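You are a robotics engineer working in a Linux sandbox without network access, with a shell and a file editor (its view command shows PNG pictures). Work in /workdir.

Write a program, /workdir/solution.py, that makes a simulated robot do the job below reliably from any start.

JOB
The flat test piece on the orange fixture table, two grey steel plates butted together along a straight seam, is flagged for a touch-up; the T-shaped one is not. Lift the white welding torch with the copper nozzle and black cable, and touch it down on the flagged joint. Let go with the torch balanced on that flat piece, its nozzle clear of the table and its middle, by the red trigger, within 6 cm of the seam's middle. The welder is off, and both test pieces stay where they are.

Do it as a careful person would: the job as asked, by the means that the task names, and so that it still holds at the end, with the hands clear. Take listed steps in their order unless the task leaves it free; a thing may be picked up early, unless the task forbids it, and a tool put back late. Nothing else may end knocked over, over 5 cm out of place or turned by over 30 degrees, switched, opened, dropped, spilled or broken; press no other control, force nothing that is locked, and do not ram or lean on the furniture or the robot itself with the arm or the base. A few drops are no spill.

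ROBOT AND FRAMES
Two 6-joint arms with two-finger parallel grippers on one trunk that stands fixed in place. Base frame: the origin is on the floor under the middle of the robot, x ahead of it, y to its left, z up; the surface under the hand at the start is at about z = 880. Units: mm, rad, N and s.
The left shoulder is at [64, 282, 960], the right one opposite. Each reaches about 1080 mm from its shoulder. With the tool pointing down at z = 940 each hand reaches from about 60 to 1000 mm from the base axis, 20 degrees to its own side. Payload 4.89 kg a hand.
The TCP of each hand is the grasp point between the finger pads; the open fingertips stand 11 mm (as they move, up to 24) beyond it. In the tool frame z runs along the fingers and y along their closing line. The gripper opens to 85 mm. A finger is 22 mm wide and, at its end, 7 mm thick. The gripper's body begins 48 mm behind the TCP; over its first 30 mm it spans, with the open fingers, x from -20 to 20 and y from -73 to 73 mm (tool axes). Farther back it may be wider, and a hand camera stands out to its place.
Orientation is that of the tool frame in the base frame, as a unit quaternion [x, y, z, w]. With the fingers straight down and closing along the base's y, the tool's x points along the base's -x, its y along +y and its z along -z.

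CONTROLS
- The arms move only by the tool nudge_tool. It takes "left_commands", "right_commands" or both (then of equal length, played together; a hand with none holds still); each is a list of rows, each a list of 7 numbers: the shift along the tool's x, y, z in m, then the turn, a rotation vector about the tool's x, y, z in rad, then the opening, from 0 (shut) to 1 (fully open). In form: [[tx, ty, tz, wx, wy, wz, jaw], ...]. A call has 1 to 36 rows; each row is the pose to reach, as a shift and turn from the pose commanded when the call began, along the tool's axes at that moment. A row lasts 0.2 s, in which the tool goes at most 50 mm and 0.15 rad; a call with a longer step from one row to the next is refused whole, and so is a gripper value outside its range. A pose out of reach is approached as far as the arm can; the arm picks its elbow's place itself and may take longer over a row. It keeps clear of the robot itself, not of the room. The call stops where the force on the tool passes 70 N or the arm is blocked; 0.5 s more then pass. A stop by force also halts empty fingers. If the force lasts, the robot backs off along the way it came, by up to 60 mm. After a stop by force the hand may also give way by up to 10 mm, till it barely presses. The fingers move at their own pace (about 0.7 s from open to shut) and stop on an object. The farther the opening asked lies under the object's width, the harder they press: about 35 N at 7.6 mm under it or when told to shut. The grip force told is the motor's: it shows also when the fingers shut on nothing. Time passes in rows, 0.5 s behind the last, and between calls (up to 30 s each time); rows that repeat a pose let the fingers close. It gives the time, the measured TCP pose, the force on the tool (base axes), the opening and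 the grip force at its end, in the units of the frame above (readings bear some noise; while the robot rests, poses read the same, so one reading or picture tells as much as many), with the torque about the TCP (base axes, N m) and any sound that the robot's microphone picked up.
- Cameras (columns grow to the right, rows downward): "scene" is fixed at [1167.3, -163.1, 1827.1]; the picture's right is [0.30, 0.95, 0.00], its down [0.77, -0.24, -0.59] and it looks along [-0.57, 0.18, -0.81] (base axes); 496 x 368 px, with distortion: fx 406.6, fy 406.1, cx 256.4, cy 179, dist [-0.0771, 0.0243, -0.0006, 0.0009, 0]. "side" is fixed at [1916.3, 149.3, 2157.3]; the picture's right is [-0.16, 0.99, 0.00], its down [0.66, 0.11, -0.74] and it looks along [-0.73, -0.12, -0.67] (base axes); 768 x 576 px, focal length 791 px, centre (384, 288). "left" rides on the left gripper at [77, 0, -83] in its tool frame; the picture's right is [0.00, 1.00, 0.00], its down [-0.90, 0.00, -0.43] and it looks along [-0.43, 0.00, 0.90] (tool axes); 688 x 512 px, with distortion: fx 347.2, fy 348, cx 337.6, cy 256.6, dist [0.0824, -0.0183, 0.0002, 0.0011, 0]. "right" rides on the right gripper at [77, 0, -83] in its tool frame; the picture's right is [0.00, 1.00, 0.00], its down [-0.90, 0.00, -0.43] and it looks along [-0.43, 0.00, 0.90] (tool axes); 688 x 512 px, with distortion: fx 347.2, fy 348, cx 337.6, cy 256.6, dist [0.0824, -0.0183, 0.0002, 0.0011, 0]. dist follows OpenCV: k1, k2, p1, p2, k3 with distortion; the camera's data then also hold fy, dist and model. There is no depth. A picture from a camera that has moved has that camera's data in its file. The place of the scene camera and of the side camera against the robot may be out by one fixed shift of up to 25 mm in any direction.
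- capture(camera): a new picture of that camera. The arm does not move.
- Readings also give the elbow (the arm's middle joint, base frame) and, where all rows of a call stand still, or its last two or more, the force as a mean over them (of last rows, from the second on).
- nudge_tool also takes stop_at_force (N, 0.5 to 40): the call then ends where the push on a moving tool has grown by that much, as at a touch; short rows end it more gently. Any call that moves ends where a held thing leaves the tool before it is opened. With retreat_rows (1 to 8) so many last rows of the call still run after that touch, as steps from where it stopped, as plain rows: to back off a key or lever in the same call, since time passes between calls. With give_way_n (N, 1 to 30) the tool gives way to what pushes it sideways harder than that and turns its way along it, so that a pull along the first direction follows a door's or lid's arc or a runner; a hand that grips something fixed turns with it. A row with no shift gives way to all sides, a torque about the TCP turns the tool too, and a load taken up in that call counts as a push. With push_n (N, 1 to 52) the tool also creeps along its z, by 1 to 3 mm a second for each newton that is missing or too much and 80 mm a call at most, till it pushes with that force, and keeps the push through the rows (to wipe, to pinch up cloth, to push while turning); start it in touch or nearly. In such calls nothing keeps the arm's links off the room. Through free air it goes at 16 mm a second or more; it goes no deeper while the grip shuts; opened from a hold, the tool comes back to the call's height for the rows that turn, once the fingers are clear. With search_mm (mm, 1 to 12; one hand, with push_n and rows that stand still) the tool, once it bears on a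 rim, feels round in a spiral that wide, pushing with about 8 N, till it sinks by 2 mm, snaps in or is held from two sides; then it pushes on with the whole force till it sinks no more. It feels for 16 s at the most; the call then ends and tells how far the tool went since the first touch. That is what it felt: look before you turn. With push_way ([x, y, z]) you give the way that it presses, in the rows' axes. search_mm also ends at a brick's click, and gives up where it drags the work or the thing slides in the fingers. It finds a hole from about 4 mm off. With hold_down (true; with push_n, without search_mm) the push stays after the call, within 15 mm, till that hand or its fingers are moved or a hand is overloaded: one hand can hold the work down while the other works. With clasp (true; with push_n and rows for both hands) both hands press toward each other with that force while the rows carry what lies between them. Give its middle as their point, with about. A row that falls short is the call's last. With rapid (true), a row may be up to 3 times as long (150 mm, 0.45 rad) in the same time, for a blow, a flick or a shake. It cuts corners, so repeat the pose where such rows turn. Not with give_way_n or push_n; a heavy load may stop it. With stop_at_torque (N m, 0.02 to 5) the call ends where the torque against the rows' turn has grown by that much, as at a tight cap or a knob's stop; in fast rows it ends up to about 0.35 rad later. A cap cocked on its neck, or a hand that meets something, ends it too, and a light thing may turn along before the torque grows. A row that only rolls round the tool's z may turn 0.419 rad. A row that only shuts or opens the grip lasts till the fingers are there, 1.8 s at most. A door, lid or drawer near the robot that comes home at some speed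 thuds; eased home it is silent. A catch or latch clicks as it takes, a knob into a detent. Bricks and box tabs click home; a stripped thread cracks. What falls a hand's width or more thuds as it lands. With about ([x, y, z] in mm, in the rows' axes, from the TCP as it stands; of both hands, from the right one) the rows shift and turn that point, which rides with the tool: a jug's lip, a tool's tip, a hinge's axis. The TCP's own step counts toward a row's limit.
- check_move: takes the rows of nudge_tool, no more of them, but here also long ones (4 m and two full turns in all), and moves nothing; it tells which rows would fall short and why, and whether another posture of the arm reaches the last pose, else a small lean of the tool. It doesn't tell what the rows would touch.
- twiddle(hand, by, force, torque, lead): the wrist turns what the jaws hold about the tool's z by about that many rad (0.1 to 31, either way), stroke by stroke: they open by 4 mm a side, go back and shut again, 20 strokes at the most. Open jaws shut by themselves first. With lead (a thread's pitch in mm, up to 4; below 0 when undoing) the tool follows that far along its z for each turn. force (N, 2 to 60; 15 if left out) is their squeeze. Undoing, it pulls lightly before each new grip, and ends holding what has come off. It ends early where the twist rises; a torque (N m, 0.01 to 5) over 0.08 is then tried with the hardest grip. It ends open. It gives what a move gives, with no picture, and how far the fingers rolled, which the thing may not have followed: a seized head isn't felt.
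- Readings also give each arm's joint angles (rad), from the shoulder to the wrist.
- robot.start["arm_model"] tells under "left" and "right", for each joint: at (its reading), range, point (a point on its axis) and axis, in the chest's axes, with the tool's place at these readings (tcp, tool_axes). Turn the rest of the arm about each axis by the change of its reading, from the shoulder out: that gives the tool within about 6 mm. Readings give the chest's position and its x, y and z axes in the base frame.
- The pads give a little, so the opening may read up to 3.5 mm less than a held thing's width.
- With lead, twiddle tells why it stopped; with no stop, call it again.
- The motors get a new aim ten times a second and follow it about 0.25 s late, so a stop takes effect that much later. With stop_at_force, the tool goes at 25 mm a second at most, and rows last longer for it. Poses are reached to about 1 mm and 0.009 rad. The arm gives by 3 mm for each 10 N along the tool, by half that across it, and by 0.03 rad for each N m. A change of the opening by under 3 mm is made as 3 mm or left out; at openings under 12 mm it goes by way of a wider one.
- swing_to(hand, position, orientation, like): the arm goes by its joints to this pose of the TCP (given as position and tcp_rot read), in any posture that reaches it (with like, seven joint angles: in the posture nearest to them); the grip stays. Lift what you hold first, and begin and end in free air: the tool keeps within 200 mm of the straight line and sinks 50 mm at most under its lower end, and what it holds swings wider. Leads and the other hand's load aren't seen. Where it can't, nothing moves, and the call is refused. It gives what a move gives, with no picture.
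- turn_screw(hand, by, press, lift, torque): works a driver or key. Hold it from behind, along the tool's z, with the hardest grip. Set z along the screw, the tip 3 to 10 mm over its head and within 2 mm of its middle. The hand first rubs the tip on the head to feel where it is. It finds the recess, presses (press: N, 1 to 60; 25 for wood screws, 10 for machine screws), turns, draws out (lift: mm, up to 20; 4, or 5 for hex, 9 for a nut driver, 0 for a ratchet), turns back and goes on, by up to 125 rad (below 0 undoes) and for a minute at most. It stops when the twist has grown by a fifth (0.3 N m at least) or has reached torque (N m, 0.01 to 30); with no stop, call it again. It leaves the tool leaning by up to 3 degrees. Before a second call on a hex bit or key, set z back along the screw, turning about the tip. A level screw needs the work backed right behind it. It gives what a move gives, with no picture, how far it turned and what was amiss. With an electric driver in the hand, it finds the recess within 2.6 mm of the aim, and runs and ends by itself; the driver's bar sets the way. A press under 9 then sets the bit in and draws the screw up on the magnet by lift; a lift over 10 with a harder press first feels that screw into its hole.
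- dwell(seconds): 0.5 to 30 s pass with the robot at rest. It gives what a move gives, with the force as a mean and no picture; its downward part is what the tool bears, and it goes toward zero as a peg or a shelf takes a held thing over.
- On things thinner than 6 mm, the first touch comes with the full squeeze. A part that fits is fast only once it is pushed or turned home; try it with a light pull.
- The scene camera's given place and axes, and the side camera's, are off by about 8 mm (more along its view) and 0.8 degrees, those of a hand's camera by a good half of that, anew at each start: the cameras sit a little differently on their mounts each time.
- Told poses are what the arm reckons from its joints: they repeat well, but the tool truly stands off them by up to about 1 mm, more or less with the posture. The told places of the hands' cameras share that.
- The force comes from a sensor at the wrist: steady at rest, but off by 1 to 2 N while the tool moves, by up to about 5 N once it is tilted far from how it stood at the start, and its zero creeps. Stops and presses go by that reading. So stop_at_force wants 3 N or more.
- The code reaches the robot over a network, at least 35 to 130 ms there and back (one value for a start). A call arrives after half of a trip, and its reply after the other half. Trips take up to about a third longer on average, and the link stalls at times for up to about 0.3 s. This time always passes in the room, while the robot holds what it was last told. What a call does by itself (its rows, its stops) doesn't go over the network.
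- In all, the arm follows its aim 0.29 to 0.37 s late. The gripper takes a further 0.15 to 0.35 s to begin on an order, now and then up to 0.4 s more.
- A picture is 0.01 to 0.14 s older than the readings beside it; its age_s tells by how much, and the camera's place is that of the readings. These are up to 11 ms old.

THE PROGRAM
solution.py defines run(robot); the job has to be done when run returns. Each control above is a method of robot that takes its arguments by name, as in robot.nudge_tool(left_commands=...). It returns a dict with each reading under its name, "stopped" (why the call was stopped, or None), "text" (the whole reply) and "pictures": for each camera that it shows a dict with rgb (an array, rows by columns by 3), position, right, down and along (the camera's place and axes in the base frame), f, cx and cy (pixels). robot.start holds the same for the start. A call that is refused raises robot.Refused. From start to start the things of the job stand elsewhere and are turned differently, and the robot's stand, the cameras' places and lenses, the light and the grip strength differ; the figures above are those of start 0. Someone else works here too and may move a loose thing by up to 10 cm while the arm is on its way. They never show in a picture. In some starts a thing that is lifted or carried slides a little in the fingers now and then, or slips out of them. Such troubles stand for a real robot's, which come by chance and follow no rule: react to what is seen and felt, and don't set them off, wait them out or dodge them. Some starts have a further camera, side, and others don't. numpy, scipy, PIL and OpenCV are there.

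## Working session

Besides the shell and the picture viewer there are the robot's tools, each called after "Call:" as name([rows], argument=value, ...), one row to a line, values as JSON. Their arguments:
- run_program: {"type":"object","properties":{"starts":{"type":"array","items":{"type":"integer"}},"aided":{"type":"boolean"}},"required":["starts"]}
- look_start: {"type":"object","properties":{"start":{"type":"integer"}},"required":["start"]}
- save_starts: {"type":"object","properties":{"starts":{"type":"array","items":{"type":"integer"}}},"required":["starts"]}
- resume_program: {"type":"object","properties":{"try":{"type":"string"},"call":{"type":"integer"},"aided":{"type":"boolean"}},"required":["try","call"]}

Start 0 reads:
time_s: 0.0
left_position: [636.3, 302.6, 1103.5]
left_tcp_rot: [0.0, 1.0, 0.001, 0.0]
left_contact_force: [0.0, 0.0, 0.0]
left_moment: [0.0, 0.0, 0.0]
left_gripper_width: 85.1
left_finger_force: 0.1
left_joint angles: [-0.028, 0.194, 0.0, 1.457, 1.651, 1.573, -0.028]
left_elbow: [142.0, 414.9, 1377.0]
right_position: [513.0, -226.1, 1183.8]
right_tcp_rot: [0.0, 1.0, 0.0, 0.0]
right_contact_force: [0.0, 0.0, 0.0]
right_moment: [0.0, 0.0, 0.0]
right_gripper_width: 85.1
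right_finger_force: 0.1
right_joint angles: [0.129, -0.037, 0.0, 1.503, 1.466, 1.571, 0.129]
right_elbow: [43.0, -415.0, 1385.0]
chest position: [-0.1, 0.0, 960.1]
chest axes: [[1.0, -0.0002, 0.0], [0.0002, 1.0, 0.0], [0.0, 0.0, 1.0]]
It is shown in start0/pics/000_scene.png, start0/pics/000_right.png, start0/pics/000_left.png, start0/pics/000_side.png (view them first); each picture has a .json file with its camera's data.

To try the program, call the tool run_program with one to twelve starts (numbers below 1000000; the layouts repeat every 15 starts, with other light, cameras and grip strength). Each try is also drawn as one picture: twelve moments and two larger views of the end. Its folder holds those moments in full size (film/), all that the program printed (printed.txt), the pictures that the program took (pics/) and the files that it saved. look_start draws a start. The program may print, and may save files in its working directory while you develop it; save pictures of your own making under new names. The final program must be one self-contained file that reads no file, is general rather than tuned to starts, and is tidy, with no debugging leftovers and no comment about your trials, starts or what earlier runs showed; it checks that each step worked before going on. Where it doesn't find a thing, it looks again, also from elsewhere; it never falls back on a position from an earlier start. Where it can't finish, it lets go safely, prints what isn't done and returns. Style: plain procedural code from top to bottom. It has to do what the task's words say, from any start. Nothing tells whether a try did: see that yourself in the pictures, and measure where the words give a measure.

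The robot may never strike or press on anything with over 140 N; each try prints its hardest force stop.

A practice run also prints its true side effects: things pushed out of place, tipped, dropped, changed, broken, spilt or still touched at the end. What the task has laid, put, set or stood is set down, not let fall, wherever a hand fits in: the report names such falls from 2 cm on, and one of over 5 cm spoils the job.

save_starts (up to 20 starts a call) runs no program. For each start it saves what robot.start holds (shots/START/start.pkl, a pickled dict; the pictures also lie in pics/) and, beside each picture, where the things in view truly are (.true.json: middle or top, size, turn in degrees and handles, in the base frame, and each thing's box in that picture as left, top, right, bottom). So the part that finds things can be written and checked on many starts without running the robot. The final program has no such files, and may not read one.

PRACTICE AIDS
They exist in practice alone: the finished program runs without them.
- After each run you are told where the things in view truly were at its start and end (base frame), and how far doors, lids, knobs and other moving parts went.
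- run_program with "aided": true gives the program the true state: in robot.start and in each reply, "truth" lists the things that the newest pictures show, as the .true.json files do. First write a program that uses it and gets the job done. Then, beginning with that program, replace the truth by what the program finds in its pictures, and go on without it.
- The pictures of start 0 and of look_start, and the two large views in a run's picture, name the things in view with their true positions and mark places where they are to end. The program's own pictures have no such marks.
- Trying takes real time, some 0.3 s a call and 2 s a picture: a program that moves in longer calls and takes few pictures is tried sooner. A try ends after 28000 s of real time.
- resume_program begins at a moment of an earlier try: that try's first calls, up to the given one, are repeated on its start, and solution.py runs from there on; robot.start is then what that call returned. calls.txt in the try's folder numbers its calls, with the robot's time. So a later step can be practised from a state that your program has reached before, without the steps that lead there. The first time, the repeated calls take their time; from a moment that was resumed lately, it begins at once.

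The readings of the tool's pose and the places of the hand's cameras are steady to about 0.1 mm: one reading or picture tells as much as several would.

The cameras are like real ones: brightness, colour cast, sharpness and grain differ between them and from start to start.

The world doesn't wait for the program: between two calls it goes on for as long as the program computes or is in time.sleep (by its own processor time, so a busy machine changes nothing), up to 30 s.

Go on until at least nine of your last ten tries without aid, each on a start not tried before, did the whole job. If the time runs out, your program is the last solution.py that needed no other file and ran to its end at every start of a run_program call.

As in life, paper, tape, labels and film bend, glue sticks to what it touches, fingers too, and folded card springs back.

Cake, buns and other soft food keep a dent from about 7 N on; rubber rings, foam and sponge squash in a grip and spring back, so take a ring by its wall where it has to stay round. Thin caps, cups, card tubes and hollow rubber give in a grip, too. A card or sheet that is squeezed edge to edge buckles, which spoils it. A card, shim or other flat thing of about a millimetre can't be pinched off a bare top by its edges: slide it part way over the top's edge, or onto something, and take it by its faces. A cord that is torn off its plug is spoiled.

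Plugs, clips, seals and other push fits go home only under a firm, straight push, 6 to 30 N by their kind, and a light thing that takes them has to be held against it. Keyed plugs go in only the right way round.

```bash
cd /workdir; ls -laR . | head -50; cat start0/pics/*.json
```

```text
.:
total 16
drwxr-xr-x  4 agent agent 4096 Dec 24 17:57 .
drwxr-xr-x 22 root  root  4096 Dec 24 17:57 ..
drwxr-xr-x  2 agent agent 4096 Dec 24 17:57 pics
drwxr-xr-x  3 agent agent 4096 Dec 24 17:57 start0

./pics:
total 8
drwxr-xr-x 2 agent agent 4096 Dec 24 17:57 .
drwxr-xr-x 4 agent agent 4096 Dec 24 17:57 ..

./start0:
total 12
drwxr-xr-x 3 agent agent 4096 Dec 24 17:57 .
drwxr-xr-x 4 agent agent 4096 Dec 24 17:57 ..
drwxr-xr-x 2 agent agent 4096 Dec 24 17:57 pics

./start0/pics:
total 1792
drwxr-xr-x 2 agent agent   4096 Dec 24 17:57 .
drwxr-xr-x 3 agent agent   4096 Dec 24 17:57 ..
-rw-r--r-- 1 agent agent    271 Jan  1  1970 000_left.json
-rw-r--r-- 1 agent agent 453891 Jan  1  1970 000_left.png
-rw-r--r-- 1 agent agent    274 Jan  1  1970 000_right.json
-rw-r--r-- 1 agent agent 398354 Jan  1  1970 000_right.png
-rw-r--r-- 1 agent agent    276 Jan  1  1970 000_scene.json
-rw-r--r-- 1 agent agent 310254 Jan  1  1970 000_scene.png
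-rw-r--r-- 1 agent agent    197 Jan  1  1970 000_side.json
-rw-r--r-- 1 agent agent 639022 Jan  1  1970 000_side.png
{"position": [559.3, 303.7, 1186.2], "right": [0.0009, 1.0, 0.0014], "down": [0.9031, -0.0014, 0.4294], "along": [0.4294, 0.0009, -0.9031], "f": 347.2, "cx": 337.6, "cy": 256.6, "fy": 348.0, "dist": [0.0824, -0.0183, 0.0002, 0.0011, 0], "model": "radial", "age_s": 0.037}{"position": [436.0, -226.6, 1266.1], "right": [0.0017, 1.0, -0.0001], "down": [0.9026, -0.0015, 0.4304], "along": [0.4304, -0.0008, -0.9026], "f": 347.2, "cx": 337.6, "cy": 256.6, "fy": 348.0, "dist": [0.0824, -0.0183, 0.0002, 0.0011, 0], "model": "radial", "age_s": 0.039}{"position": [1167.3, -163.1, 1827.1], "right": [0.3027, 0.9531, 0.0], "down": [0.7675, -0.2437, -0.5929], "along": [-0.5651, 0.1795, -0.8053], "f": 406.6, "cx": 256.4, "cy": 179.0, "fy": 406.1, "dist": [-0.0771, 0.0243, -0.0006, 0.0009, 0], "model": "radial", "age_s": 0.035}{"position": [1916.3, 149.3, 2157.3], "right": [-0.1626, 0.9867, 0.0], "down": [0.6608, 0.1089, -0.7426], "along": [-0.7327, -0.1207, -0.6697], "f": 791.3, "cx": 384.0, "cy": 288.0, "age_s": 0.023}
```

View /workdir/start0/pics/000_scene.png

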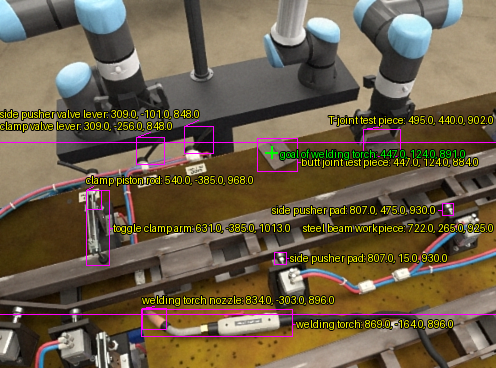

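View /workdir/start0/pics/000_right.png

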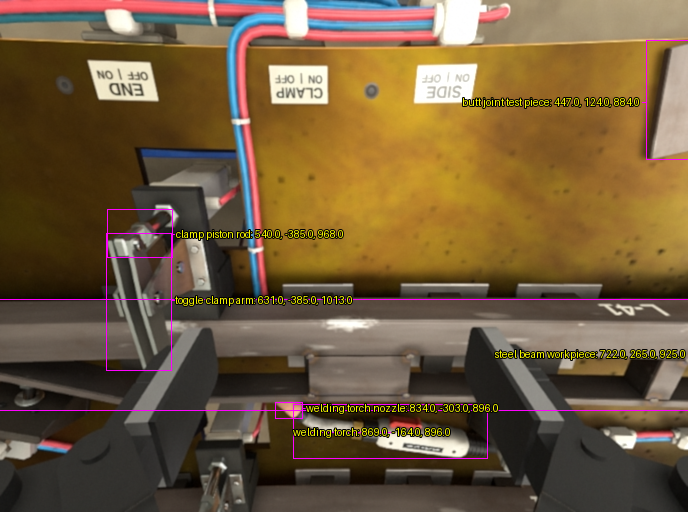

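View /workdir/start0/pics/000_left.png

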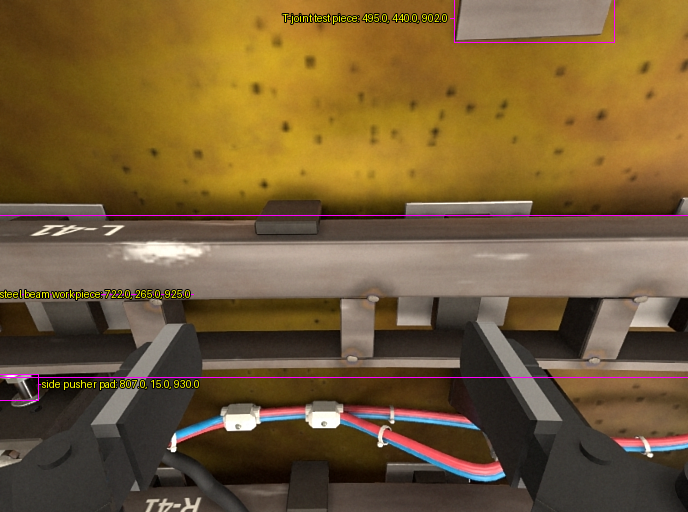

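View /workdir/start0/pics/000_side.png

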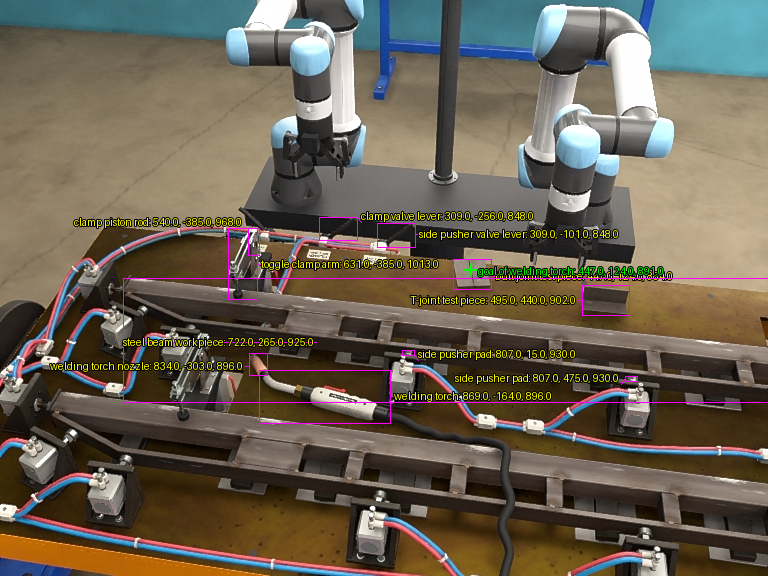

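Call:
save_starts(starts=[0,1,2,3,4,5,6,7,8,9,10,11,12,13,14])

```text
shots/0: start.pkl, pics/000_scene.true.json, pics/000_right.true.json, pics/000_left.true.json, pics/000_side.true.json
shots/1: start.pkl, pics/000_scene.true.json, pics/000_right.true.json, pics/000_left.true.json, pics/000_side.true.json
shots/2: start.pkl, pics/000_scene.true.json, pics/000_right.true.json, pics/000_left.true.json, pics/000_side.true.json
shots/3: start.pkl, pics/000_scene.true.json, pics/000_right.true.json, pics/000_left.true.json, pics/000_side.true.json
shots/4: start.pkl, pics/000_scene.true.json, pics/000_right.true.json, pics/000_left.true.json, pics/000_side.true.json
shots/5: start.pkl, pics/000_scene.true.json, pics/000_right.true.json, pics/000_left.true.json, pics/000_side.true.json
shots/6: start.pkl, pics/000_scene.true.json, pics/000_right.true.json, pics/000_left.true.json, pics/000_side.true.json
shots/7: start.pkl, pics/000_scene.true.json, pics/000_right.true.json, pics/000_left.true.json, pics/000_side.true.json
shots/8: start.pkl, pics/000_scene.true.json, pics/000_right.true.json, pics/000_left.true.json, pics/000_side.true.json
shots/9: start.pkl, pics/000_scene.true.json, pics/000_right.true.json, pics/000_left.true.json, pics/000_side.true.json
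shots/10: start.pkl, pics/000_scene.true.json, pics/000_right.true.json, pics/000_left.true.json, pics/000_side.true.json
shots/11: start.pkl, pics/000_scene.true.json, pics/000_right.true.json, pics/000_left.true.json, pics/000_side.true.json
shots/12: start.pkl, pics/000_scene.true.json, pics/000_right.true.json, pics/000_left.true.json, pics/000_side.true.json
shots/13: start.pkl, pics/000_scene.true.json, pics/000_right.true.json, pics/000_left.true.json, pics/000_side.true.json
shots/14: start.pkl, pics/000_scene.true.json, pics/000_right.true.json, pics/000_left.true.json, pics/000_side.true.json
```

```bash
cd /workdir; ls -R shots | head -40; nproc; free -g; python3 -c "import cv2, scipy, numpy, sys; print(cv2.__version__, scipy.__version__, numpy.__version__, sys.version)"; pip list 2>/dev/null
```

```text
shots:
0
1
10
11
12
13
14
2
3
4
5
6
7
8
9

shots/0:
pics
start.pkl

shots/0/pics:
000_left.json
000_left.png
000_left.true.json
000_right.json
000_right.png
000_right.true.json
000_scene.json
000_scene.png
000_scene.true.json
000_side.json
000_side.png
000_side.true.json

shots/1:
pics
start.pkl

shots/1/pics:
2
               total        used        free      shared  buff/cache   available
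Mem:               3           0           3           0           0           3
Swap:              0           0           0
4.12.0 1.16.1 2.3.5 3.13.15 (main, Aug  5 2026, 12:25:43) [GCC 15.3.0]
```

```bash
cd /workdir; cat shots/0/pics/000_side.true.json; echo; python3 -c "
import pickle
d=pickle.load(open('shots/0/start.pkl','rb'))
for k,v in d.items():
    if k=='pictures':
        for c,p in v.items(): print(c,{a:(b if a!='rgb' else b.shape) for a,b in p.items()})
    else: print(k,':',v)
"
```

```text
{"time_s": 0.0, "things": [{"name": "welding torch", "centre": [869.0, -164.0, 896.0], "size": [190.0, 33.0, 310.0], "yaw": -50.0, "tilt": 90, "foot_top_z": [880.0, 913.0], "handles": [[913.0, -85.0, 896.0]], "box": [259, 370, 390, 423]}, {"name": "butt joint test piece", "centre": [447.0, 124.0, 884.0], "size": [100.0, 80.0, 8.0], "yaw": 12.0, "tilt": 0, "foot_top_z": [880.0, 888.0], "box": [453, 259, 491, 289]}, {"name": "steel beam workpiece", "centre": [722.0, 265.0, 925.0], "size": [1830.0, 120.0, 50.0], "yaw": -90.0, "tilt": 0, "foot_top_z": [900.0, 950.0], "box": [123, 278, 768, 402]}, {"name": "toggle clamp arm", "centre": [631.0, -385.0, 1013.0], "moves": "turns", "axis": [0.0, -1.0, 0.0], "pivot": [587.0, -385.0, 1020.0], "now": -0.1, "shut_open": [-3.0, 78.0], "box": [228, 228, 257, 299]}, {"name": "clamp piston rod", "centre": [540.0, -385.0, 968.0], "moves": "slides", "axis": [0.0, 0.0, -1.0], "now": -0.1, "shut_open": [-4.0, 50.0], "box": [248, 228, 259, 255]}, {"name": "T-joint test piece", "centre": [495.0, 440.0, 902.0], "size": [100.0, 80.0, 45.0], "yaw": -90.0, "tilt": 0, "foot_top_z": [880.0, 925.0], "box": [582, 285, 629, 315]}, {"name": "side pusher pad", "centre": [807.0, 475.0, 930.0], "moves": "slides", "axis": [-1.0, 0.0, 0.0], "now": 1.0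, "shut_open": [-22.0, 3.0], "box": [625, 376, 637, 381]}, {"name": "side pusher pad", "centre": [807.0, 15.0, 930.0], "moves": "slides", "axis": [-1.0, 0.0, 0.0], "now": 1.0, "shut_open": [-22.0, 3.0], "box": [402, 350, 414, 355]}, {"name": "clamp valve lever", "centre": [309.0, -256.0, 848.0], "handles": [[298.0, -215.0, 882.0]], "moves": "turns", "axis": [-1.0, 0.0, 0.0], "pivot": [325.0, -275.0, 832.0], "now": 50.0, "shut_open": [-50.0, 50.0], "box": [319, 217, 357, 240]}, {"name": "side pusher valve lever", "centre": [309.0, -101.0, 848.0], "handles": [[298.0, -60.0, 882.0]], "moves": "turns", "axis": [-1.0, 0.0, 0.0], "pivot": [325.0, -120.0, 832.0], "now": 50.0, "shut_open": [-50.0, 50.0], "box": [377, 223, 415, 247]}, {"name": "welding torch nozzle", "centre": [834.0, -303.0, 896.0], "size": [23.0, 23.0, 56.0], "yaw": -50.0, "tilt": 90, "foot_top_z": [885.0, 908.0], "box": [249, 353, 267, 375]}]}
stopped : None
text : time_s: 0.0
left_position: [636.3, 302.6, 1103.5]
left_tcp_rot: [0.0, 1.0, 0.001, 0.0]
left_contact_force: [0.0, 0.0, 0.0]
left_moment: [0.0, 0.0, 0.0]
left_gripper_width: 85.1
left_finger_force: 0.1
left_joint angles: [-0.028, 0.194, 0.0, 1.457, 1.651, 1.573, -0.028]
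left_elbow: [142.0, 414.9, 1377.0]
right_position: [513.0, -226.1, 1183.8]
right_tcp_rot: [0.0, 1.0, 0.0, 0.0]
right_contact_force: [0.0, 0.0, 0.0]
right_moment: [0.0, 0.0, 0.0]
right_gripper_width: 85.1
right_finger_force: 0.1
right_joint angles: [0.129, -0.037, 0.0, 1.503, 1.466, 1.571, 0.129]
right_elbow: [43.0, -415.0, 1385.0]
chest position: [-0.1, 0.0, 960.1]
chest axes: [[1.0, -0.0002, 0.0], [0.0002, 1.0, 0.0], [0.0, 0.0, 1.0]]
time_s : 0.0
left_position : [636.3, 302.6, 1103.5]
left_tcp_rot : [0.0, 1.0, 0.001, 0.0]
left_contact_force : [0.0, 0.0, 0.0]
left_moment : [0.0, 0.0, 0.0]
left_gripper_width : 85.1
left_finger_force : 0.1
left_joint angles : [-0.028, 0.194, 0.0, 1.457, 1.651, 1.573, -0.028]
left_elbow : [142.0, 414.9, 1377.0]
right_position : [513.0, -226.1, 1183.8]
right_tcp_rot : [0.0, 1.0, 0.0, 0.0]
right_contact_force : [0.0, 0.0, 0.0]
right_moment : [0.0, 0.0, 0.0]
right_gripper_width : 85.1
right_finger_force : 0.1
right_joint angles : [0.129, -0.037, 0.0, 1.503, 1.466, 1.571, 0.129]
right_elbow : [43.0, -415.0, 1385.0]
chest position : [-0.1, 0.0, 960.1]
chest axes : [[1.0, -0.0002, 0.0], [0.0002, 1.0, 0.0], [0.0, 0.0, 1.0]]
scene {'position': array([1167.3, -163.1, 1827.1]), 'right': array([0.3027, 0.9531, 0.    ]), 'down': array([ 0.7675, -0.2437, -0.5929]), 'along': array([-0.5651,  0.1795, -0.8053]), 'f': 406.6, 'cx': 256.4, 'cy': 179.0, 'fy': 406.1, 'dist': array([-0.0771,  0.0243, -0.0006,  0.0009,  0.    ]), 'model': 'radial', 'age_s': 0.035, 'rgb': (368, 496, 3)}
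right {'position': array([ 436. , -226.6, 1266.1]), 'right': array([ 1.7e-03,  1.0e+00, -1.0e-04]), 'down': array([ 0.9026, -0.0015,  0.4304]), 'along': array([ 4.304e-01, -8.000e-04, -9.026e-01]), 'f': 347.2, 'cx': 337.6, 'cy': 256.6, 'fy': 348.0, 'dist': array([ 0.0824, -0.0183,  0.0002,  0.0011,  0.    ]), 'model': 'radial', 'age_s': 0.039, 'rgb': (512, 688, 3)}
left {'position': array([ 559.3,  303.7, 1186.2]), 'right': array([9.0e-04, 1.0e+00, 1.4e-03]), 'down': array([ 0.9031, -0.0014,  0.4294]), 'along': array([ 4.294e-01,  9.000e-04, -9.031e-01]), 'f': 347.2, 'cx': 337.6, 'cy': 256.6, 'fy': 348.0, 'dist': array([ 0.0824, -0.0183,  0.0002,  0.0011,  0.    ]), 'model': 'radial', 'age_s': 0.037, 'rgb': (512, 688, 3)}
side {'position': array([1916.3,  149.3, 2157.3]), 'right': array([-0.1626,  0.9867,  0.    ]), 'down': array([ 0.6608,  0.1089, -0.7426]), 'along': array([-0.7327, -0.1207, -0.6697]), 'f': 791.3, 'cx': 384.0, 'cy': 288.0, 'age_s': 0.023, 'rgb': (576, 768, 3)}
arm_model : {'left': {'at': [-0.02845, 0.19408, 0.0, 1.45752, 1.65091, 1.57184, -0.02775], 'range': [[-2.96706, 2.96706], [-1.65806, 1.95477], [0.0, 0.0], [0.03491, 2.86234], [-1.15192, 4.76475], [-2.96706, 2.96706], [-3.05433, 3.05433]], 'point': [[60.0, 420.0, 0.0], [63.9, 282.1, 0.0], [63.9, 282.1, 0.0], [142.1, 415.3, 417.0], [532.7, 426.5, 385.4], [536.3, 299.5, 385.4], [636.2, 302.4, 285.4]], 'axis': [[0.0, 0.0, -1.0], [-0.0285, 0.9996, 0.0], [0.0, 0.0, 0.0], [-0.0285, 0.9996, 0.0], [0.0285, -0.9996, 0.0], [0.9996, 0.0285, -0.0005], [0.0006, -0.001, 1.0]], 'slides': [False, False, False, False, False, False, False], 'tcp': [636.1, 302.6, 143.3], 'tool_axes': [[-1.0, -0.0007, 0.0006], [-0.0007, 1.0, 0.001], [-0.0006, 0.001, -1.0]]}, 'right': {'at': [0.12915, -0.03718, 0.0, 1.50308, 1.46625, 1.5708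, 0.12933], 'range': [[-2.96706, 2.96706], [-1.65806, 1.95477], [0.0, 0.0], [0.03491, 2.86234], [-1.15192, 4.76475], [-2.96706, 2.96706], [-3.05433, 3.05433]], 'point': [[60.0, -420.0, 0.0], [42.2, -283.2, 0.0], [42.2, -283.2, 0.0], [43.5, -415.1, 424.7], [430.0, -364.9, 465.7], [413.7, -238.9, 465.7], [512.9, -226.0, 365.8]], 'axis': [[0.0, 0.0, 1.0], [-0.1289, 0.9917, 0.0], [0.0, 0.0, 0.0], [-0.1289, 0.9917, 0.0], [0.1289, -0.9917, 0.0], [-0.9917, -0.1289, -0.0003], [0.0003, 0.0, -1.0]], 'slides': [False, False, False, False, False, False, False], 'tcp': [512.9, -226.0, 223.7], 'tool_axes': [[-1.0, 0.0001, -0.0003], [0.0001, 1.0, 0.0], [0.0003, 0.0, -1.0]]}}
```

```bash
cd /workdir; cat > tab.py <<'E'
import json,pickle,glob,sys
import numpy as np
for s in sorted(int(x.split('/')[1]) for x in glob.glob('shots/*')):
    d=pickle.load(open(f'shots/{s}/start.pkl','rb'))
    T={}
    for f in glob.glob(f'shots/{s}/pics/*.true.json'):
        for t in json.load(open(f))['things']: T[t['name']]=t
    print(s,list(d['pictures']), 'L',d['left_position'],'R',d['right_position'],'chest',d['chest position'], 'scene',d['pictures']['scene']['position'], d['pictures']['scene']['along'], d['pictures']['scene']['rgb'].shape,d['pictures']['left']['rgb'].shape, d['pictures']['left']['f'])
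    for n in ['welding torch','welding torch nozzle','butt joint test piece','T-joint test piece','steel beam workpiece','toggle clamp arm']:
        t=T.get(n)
        if t: print('    ',n,t['centre'],t.get('size'),t.get('yaw'),t.get('handles'),t.get('foot_top_z'))
        else: print('    ',n,None)
E
python3 tab.py
python3 -c "
import cv2,numpy as np,pickle
ims=[]
for s in range(15):
    d=pickle.load(open(f'shots/{s}/start.pkl','rb'))
    im=cv2.resize(d['pictures']['scene']['rgb'],(496,368))[:,:,::-1].copy()
    cv2.putText(im,str(s),(5,25),0,0.9,(0,255,0),2)
    ims.append(im)
ims.append(ims[0]*0)
cv2.imwrite('pics/scenes.png',np.vstack([np.hstack(ims[i*4:i*4+4]) for i in range(4)]))
"
```

```text
0 ['scene', 'right', 'left', 'side'] L [636.3, 302.6, 1103.5] R [513.0, -226.1, 1183.8] chest [-0.1, 0.0, 960.1] scene [1167.3 -163.1 1827.1] [-0.5651  0.1795 -0.8053] (368, 496, 3) (512, 688, 3) 347.2
     welding torch [869.0, -164.0, 896.0] [190.0, 33.0, 310.0] -50.0 [[913.0, -85.0, 896.0]] [880.0, 913.0]
     welding torch nozzle [834.0, -303.0, 896.0] [23.0, 23.0, 56.0] -50.0 None [885.0, 908.0]
     butt joint test piece [447.0, 124.0, 884.0] [100.0, 80.0, 8.0] 12.0 None [880.0, 888.0]
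     T-joint test piece [495.0, 440.0, 902.0] [100.0, 80.0, 45.0] -90.0 None [880.0, 925.0]
     steel beam workpiece [722.0, 265.0, 925.0] [1830.0, 120.0, 50.0] -90.0 None [900.0, 950.0]
     toggle clamp arm [631.0, -385.0, 1013.0] None None None None
1 ['scene', 'right', 'left', 'side'] L [594.4, 339.1, 1148.9] R [587.0, -182.3, 1109.9] chest [0.0, 0.1, 960.0] scene [1439.3   35.9 1506. ] [-0.8208 -0.084  -0.565 ] (368, 496, 3) (512, 688, 3) 347.2
     welding torch [819.0, -163.0, 896.0] [190.0, 33.0, 310.0] -50.0 [[863.0, -85.0, 896.0]] [880.0, 913.0]
     welding torch nozzle [784.0, -303.0, 896.0] [23.0, 23.0, 56.0] -50.0 None [885.0, 908.0]
     butt joint test piece [501.0, 199.0, 884.0] [100.0, 80.0, 8.0] -34.0 None [880.0, 888.0]
     T-joint test piece [445.0, 440.0, 902.0] [100.0, 80.0, 45.0] -90.0 None [880.0, 925.0]
     steel beam workpiece [672.0, 265.0, 925.0] [1830.0, 120.0, 50.0] -90.0 None [900.0, 950.0]
     toggle clamp arm [931.0, -385.0, 1013.0] None None None None
2 ['scene', 'right', 'left', 'side'] L [519.9, 209.5, 1101.5] R [499.7, -253.8, 1149.4] chest [-0.2, 0.2, 959.8] scene [1441.4   58.4 1515.6] [-0.7909 -0.223  -0.5699] (368, 496, 3) (512, 688, 3) 347.2
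     welding torch [869.0, -214.0, 896.0] [190.0, 33.0, 310.0] -50.0 [[913.0, -135.0, 896.0]] [880.0, 913.0]
     welding torch nozzle [834.0, -353.0, 896.0] [23.0, 23.0, 56.0] -50.0 None [885.0, 908.0]
     butt joint test piece [545.0, 58.0, 884.0] [100.0, 80.0, 8.0] -132.0 None [880.0, 888.0]
     T-joint test piece [495.0, 390.0, 902.0] [100.0, 80.0, 45.0] -90.0 None [880.0, 925.0]
     steel beam workpiece [722.0, 215.0, 925.0] [1830.0, 120.0, 50.0] -90.0 None [900.0, 950.0]
     toggle clamp arm [630.0, -435.0, 1013.0] None None None None
3 ['scene', 'right', 'left', 'side'] L [553.8, 86.6, 1101.1] R [595.0, -387.4, 1096.8] chest [0.1, 0.1, 960.0] scene [1231.7 -608.4 1592.9] [-0.6575  0.4381 -0.613 ] (368, 496, 3) (512, 688, 3) 347.2
     welding torch [869.0, -264.0, 896.0] [190.0, 33.0, 310.0] -50.0 [[913.0, -185.0, 896.0]] [880.0, 913.0]
     welding torch nozzle [834.0, -403.0, 896.0] [23.0, 23.0, 56.0] -50.0 None [885.0, 908.0]
     butt joint test piece [508.0, -63.0, 884.0] [100.0, 80.0, 8.0] 33.0 None [880.0, 888.0]
     T-joint test piece [495.0, 340.0, 902.0] [100.0, 80.0, 45.0] -90.0 None [880.0, 925.0]
     steel beam workpiece [722.0, 165.0, 925.0] [1830.0, 120.0, 50.0] -90.0 None [900.0, 950.0]
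     toggle clamp arm [980.0, -485.0, 1013.0] None None None None
4 ['scene', 'right', 'left', 'side'] L [472.5, 42.1, 1112.3] R [573.9, -344.5, 1189.6] chest [0.1, 0.1, 960.2] scene [1612.6 -210.8 1776.6] [-0.7763 -0.0126 -0.6303] (368, 496, 3) (512, 688, 3) 347.2
     welding torch [819.0, -263.0, 896.0] [190.0, 33.0, 310.0] -50.0 [[863.0, -185.0, 896.0]] [880.0, 913.0]
     welding torch nozzle [784.0, -403.0, 896.0] [23.0, 23.0, 56.0] -50.0 None [885.0, 908.0]
     butt joint test piece [398.0, -45.0, 884.0] [100.0, 80.0, 8.0] -132.0 None [880.0, 888.0]
     T-joint test piece [445.0, 340.0, 902.0] [100.0, 80.0, 45.0] -90.0 None [880.0, 925.0]
     steel beam workpiece [671.0, 165.0, 925.0] [1830.0, 120.0, 50.0] -90.0 None [900.0, 950.0]
     toggle clamp arm [931.0, -485.0, 1013.0] None None None None
5 ['scene', 'right', 'left', 'side'] L [516.7, 217.5, 1153.9] R [503.1, -246.9, 1140.5] chest [-0.2, 0.1, 960.1] scene [ 734.5  652.8 1591.1] [-0.178  -0.7335 -0.6559] (368, 496, 3) (512, 688, 3) 347.2
     welding torch [869.0, -214.0, 896.0] [190.0, 33.0, 310.0] -50.0 [[913.0, -135.0, 896.0]] [880.0, 913.0]
     welding torch nozzle [834.0, -353.0, 896.0] [23.0, 23.0, 56.0] -50.0 None [885.0, 908.0]
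     butt joint test piece [550.0, 171.0, 884.0] [100.0, 80.0, 8.0] -162.0 None [880.0, 888.0]
     T-joint test piece [495.0, 390.0, 902.0] [100.0, 80.0, 45.0] -90.0 None [880.0, 925.0]
     steel beam workpiece [722.0, 215.0, 925.0] [1830.0, 120.0, 50.0] -90.0 None [900.0, 950.0]
     toggle clamp arm [630.0, -435.0, 1013.0] None None None None
6 ['scene', 'right', 'left', 'side'] L [507.8, 237.7, 1154.3] R [513.8, -222.8, 1156.1] chest [-0.0, 0.0, 960.0] scene [ 829.  -602.  1770.5] [-0.1695  0.6143 -0.7706] (368, 496, 3) (512, 688, 3) 347.2
     welding torch [869.0, -214.0, 896.0] [190.0, 33.0, 310.0] -50.0 [[913.0, -135.0, 896.0]] [880.0, 913.0]
     welding torch nozzle [834.0, -353.0, 896.0] [23.0, 23.0, 56.0] -50.0 None [885.0, 908.0]
     butt joint test piece [590.0, 234.0, 884.0] [100.0, 80.0, 8.0] -169.0 None [880.0, 888.0]
     T-joint test piece [495.0, 390.0, 902.0] [100.0, 80.0, 45.0] -90.0 None [880.0, 925.0]
     steel beam workpiece [722.0, 215.0, 925.0] [1830.0, 120.0, 50.0] -90.0 None [900.0, 950.0]
     toggle clamp arm [630.0, -435.0, 1013.0] None None None None
7 ['scene', 'right', 'left', 'side'] L [477.8, 293.5, 1175.5] R [526.7, -191.6, 1177.7] chest [0.2, 0.0, 960.1] scene [1057.9 -463.5 1758.5] [-0.4729  0.447  -0.7593] (368, 496, 3) (512, 688, 3) 347.2
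     welding torch [869.0, -164.0, 896.0] [190.0, 33.0, 310.0] -50.0 [[913.0, -85.0, 896.0]] [880.0, 913.0]
     welding torch nozzle [834.0, -303.0, 896.0] [23.0, 23.0, 56.0] -50.0 None [885.0, 908.0]
     butt joint test piece [562.0, 271.0, 884.0] [100.0, 80.0, 8.0] -100.0 None [880.0, 888.0]
     T-joint test piece [495.0, 440.0, 902.0] [100.0, 80.0, 45.0] -90.0 None [880.0, 925.0]
     steel beam workpiece [722.0, 265.0, 925.0] [1830.0, 120.0, 50.0] -90.0 None [900.0, 950.0]
     toggle clamp arm [631.0, -385.0, 1013.0] None None None None
8 ['scene', 'right', 'left', 'side'] L [538.9, 153.1, 1155.4] R [500.4, -252.7, 1143.2] chest [-0.1, 0.1, 960.0] scene [1432.  -301.4 1518.6] [-0.7738  0.1354 -0.6188] (368, 496, 3) (512, 688, 3) 347.2
     welding torch [869.0, -264.0, 896.0] [190.0, 33.0, 310.0] -50.0 [[913.0, -185.0, 896.0]] [880.0, 913.0]
     welding torch nozzle [834.0, -403.0, 896.0] [23.0, 23.0, 56.0] -50.0 None [885.0, 908.0]
     butt joint test piece [471.0, 11.0, 884.0] [100.0, 80.0, 8.0] 36.0 None [880.0, 888.0]
     T-joint test piece [495.0, 340.0, 902.0] [100.0, 80.0, 45.0] -90.0 None [880.0, 925.0]
     steel beam workpiece [722.0, 165.0, 925.0] [1830.0, 120.0, 50.0] -90.0 None [900.0, 950.0]
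     toggle clamp arm [630.0, -485.0, 1013.0] None None None None
9 ['scene', 'right', 'left', 'side'] L [456.4, 128.3, 1195.9] R [598.5, -296.7, 1162.9] chest [0.1, 0.1, 960.0] scene [1136.3 -421.9 1707.1] [-0.6038  0.3159 -0.7319] (368, 496, 3) (512, 688, 3) 347.2
     welding torch [819.0, -213.0, 896.0] [190.0, 33.0, 310.0] -50.0 [[863.0, -135.0, 896.0]] [880.0, 913.0]
     welding torch nozzle [784.0, -353.0, 896.0] [23.0, 23.0, 56.0] -50.0 None [885.0, 908.0]
     butt joint test piece [517.0, 48.0, 884.0] [100.0, 80.0, 8.0] 79.0 None [880.0, 888.0]
     T-joint test piece [445.0, 390.0, 902.0] [100.0, 80.0, 45.0] -90.0 None [880.0, 925.0]
     steel beam workpiece [672.0, 215.0, 925.0] [1830.0, 120.0, 50.0] -90.0 None [900.0, 950.0]
     toggle clamp arm [930.0, -435.0, 1013.0] None None None None
10 ['scene', 'right', 'left', 'side'] L [582.4, 260.7, 1122.9] R [535.1, -166.8, 1172.6] chest [-0.0, -0.1, 959.9] scene [1234.3  -39.8 1789.4] [-0.621   0.076  -0.7801] (368, 496, 3) (512, 688, 3) 347.2
     welding torch [869.0, -163.0, 896.0] [190.0, 33.0, 310.0] -50.0 [[913.0, -85.0, 896.0]] [880.0, 913.0]
     welding torch nozzle [834.0, -303.0, 896.0] [23.0, 23.0, 56.0] -50.0 None [885.0, 908.0]
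     butt joint test piece [536.0, 279.0, 884.0] [100.0, 80.0, 8.0] 3.0 None [880.0, 888.0]
     T-joint test piece [495.0, 440.0, 902.0] [100.0, 80.0, 45.0] -90.0 None [880.0, 925.0]
     steel beam workpiece [721.0, 265.0, 925.0] [1830.0, 120.0, 50.0] -90.0 None [900.0, 950.0]
     toggle clamp arm [631.0, -385.0, 1013.0] None None None None
11 ['scene', 'right', 'left', 'side'] L [563.2, 219.0, 1137.8] R [498.1, -257.1, 1130.2] chest [-0.1, 0.0, 960.0] scene [1418.3 -354.9 1542.3] [-0.7317  0.2315 -0.6411] (368, 496, 3) (512, 688, 3) 347.2
     welding torch [869.0, -264.0, 896.0] [190.0, 33.0, 310.0] -50.0 [[913.0, -185.0, 896.0]] [880.0, 913.0]
     welding torch nozzle [834.0, -403.0, 896.0] [23.0, 23.0, 56.0] -50.0 None [885.0, 908.0]
     butt joint test piece [472.0, 115.0, 884.0] [100.0, 80.0, 8.0] 58.0 None [880.0, 888.0]
     T-joint test piece [495.0, 340.0, 902.0] [100.0, 80.0, 45.0] -90.0 None [880.0, 925.0]
     steel beam workpiece [722.0, 165.0, 925.0] [1830.0, 120.0, 50.0] -90.0 None [900.0, 950.0]
     toggle clamp arm [630.0, -485.0, 1013.0] None None None None
12 ['scene', 'right', 'left', 'side'] L [550.0, 110.4, 1115.9] R [495.0, -262.6, 1152.4] chest [-0.1, -0.0, 960.0] scene [1605.7 -132.1 1913.3] [-0.6868 -0.0253 -0.7264] (368, 496, 3) (512, 688, 3) 347.2
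     welding torch [919.0, -213.0, 896.0] [190.0, 33.0, 310.0] -50.0 [[963.0, -135.0, 896.0]] [880.0, 913.0]
     welding torch nozzle None
     butt joint test piece [526.0, 29.0, 884.0] [100.0, 80.0, 8.0] -143.0 None [880.0, 888.0]
     T-joint test piece [545.0, 390.0, 902.0] [100.0, 80.0, 45.0] -90.0 None [880.0, 925.0]
     steel beam workpiece [771.0, 215.0, 925.0] [1830.0, 120.0, 50.0] -90.0 None [900.0, 950.0]
     toggle clamp arm [681.0, -435.0, 1013.0] None None None None
13 ['scene', 'right', 'left', 'side'] L [497.8, 257.0, 1137.1] R [514.2, -222.5, 1121.4] chest [0.1, -0.0, 960.0] scene [1428.7  311.  1998.8] [-0.6339 -0.2386 -0.7357] (368, 496, 3) (512, 688, 3) 347.2
     welding torch [869.0, -164.0, 896.0] [190.0, 33.0, 310.0] -50.0 [[913.0, -85.0, 896.0]] [880.0, 913.0]
     welding torch nozzle [834.0, -303.0, 896.0] [23.0, 23.0, 56.0] -50.0 None [885.0, 908.0]
     butt joint test piece [503.0, 180.0, 884.0] [100.0, 80.0, 8.0] -20.0 None [880.0, 888.0]
     T-joint test piece [495.0, 440.0, 902.0] [100.0, 80.0, 45.0] -90.0 None [880.0, 925.0]
     steel beam workpiece [722.0, 265.0, 925.0] [1830.0, 120.0, 50.0] -90.0 None [900.0, 950.0]
     toggle clamp arm [631.0, -385.0, 1013.0] None None None None
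14 ['scene', 'right', 'left', 'side'] L [461.8, 109.0, 1190.8] R [483.0, -284.5, 1162.0] chest [-0.2, -0.0, 959.8] scene [ 851.2  560.5 1589.6] [-0.3148 -0.7339 -0.6019] (368, 496, 3) (512, 688, 3) 347.2
     welding torch [869.0, -213.0, 896.0] [190.0, 33.0, 310.0] -50.0 [[913.0, -135.0, 896.0]] [880.0, 913.0]
     welding torch nozzle [834.0, -353.0, 896.0] [23.0, 23.0, 56.0] -50.0 None [885.0, 908.0]
     butt joint test piece [481.0, 28.0, 884.0] [100.0, 80.0, 8.0] 21.0 None [880.0, 888.0]
     T-joint test piece [495.0, 390.0, 902.0] [100.0, 80.0, 45.0] -90.0 None [880.0, 925.0]
     steel beam workpiece [721.0, 215.0, 925.0] [1830.0, 120.0, 50.0] -90.0 None [900.0, 950.0]
     toggle clamp arm [631.0, -435.0, 1013.0] None None None None
```

View /workdir/pics/scenes.png

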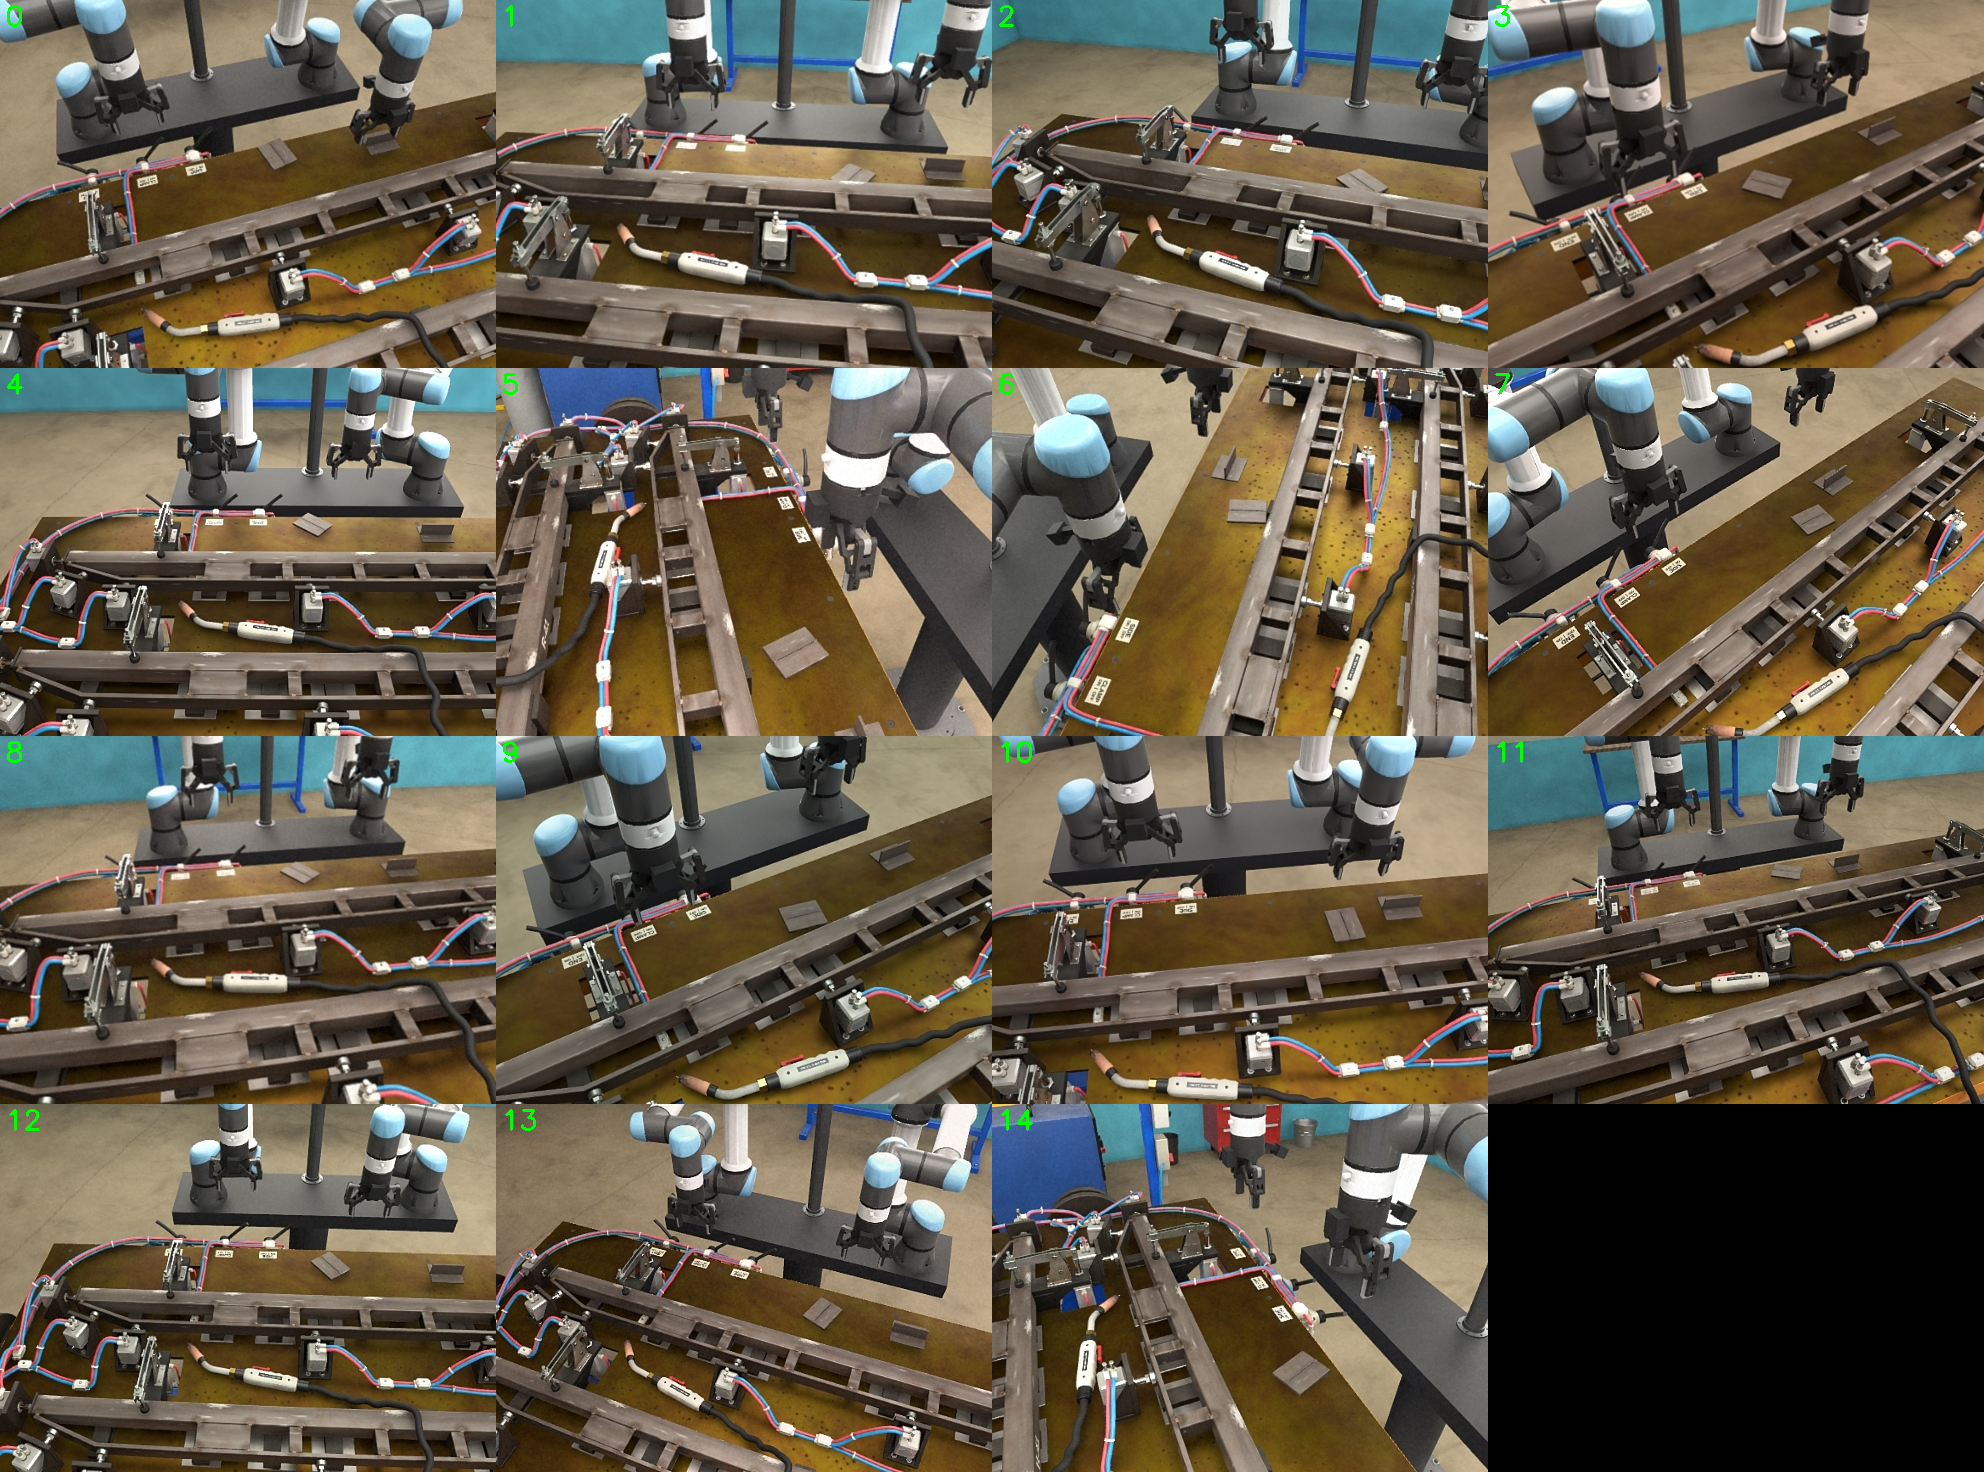

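```bash
cd /workdir; python3 -c "
import cv2,numpy as np,pickle
d=pickle.load(open('shots/0/start.pkl','rb'))
im=d['pictures']['side']['rgb'][:,:,::-1]
cv2.imwrite('pics/a.png',cv2.resize(im[190:576,150:700],None,fx=3,fy=3,interpolation=cv2.INTER_CUBIC))
ims=[]
for s in range(15):
    d=pickle.load(open(f'shots/{s}/start.pkl','rb'))
    im=cv2.resize(d['pictures']['side']['rgb'],(496,372))[:,:,::-1].copy()
    cv2.putText(im,str(s),(5,25),0,0.9,(0,255,0),2)
    ims.append(im)
ims.append(ims[0]*0)
cv2.imwrite('pics/sides.png',np.vstack([np.hstack(ims[i*4:i*4+4]) for i in range(4)]))
"
```

```text
(no output)
```

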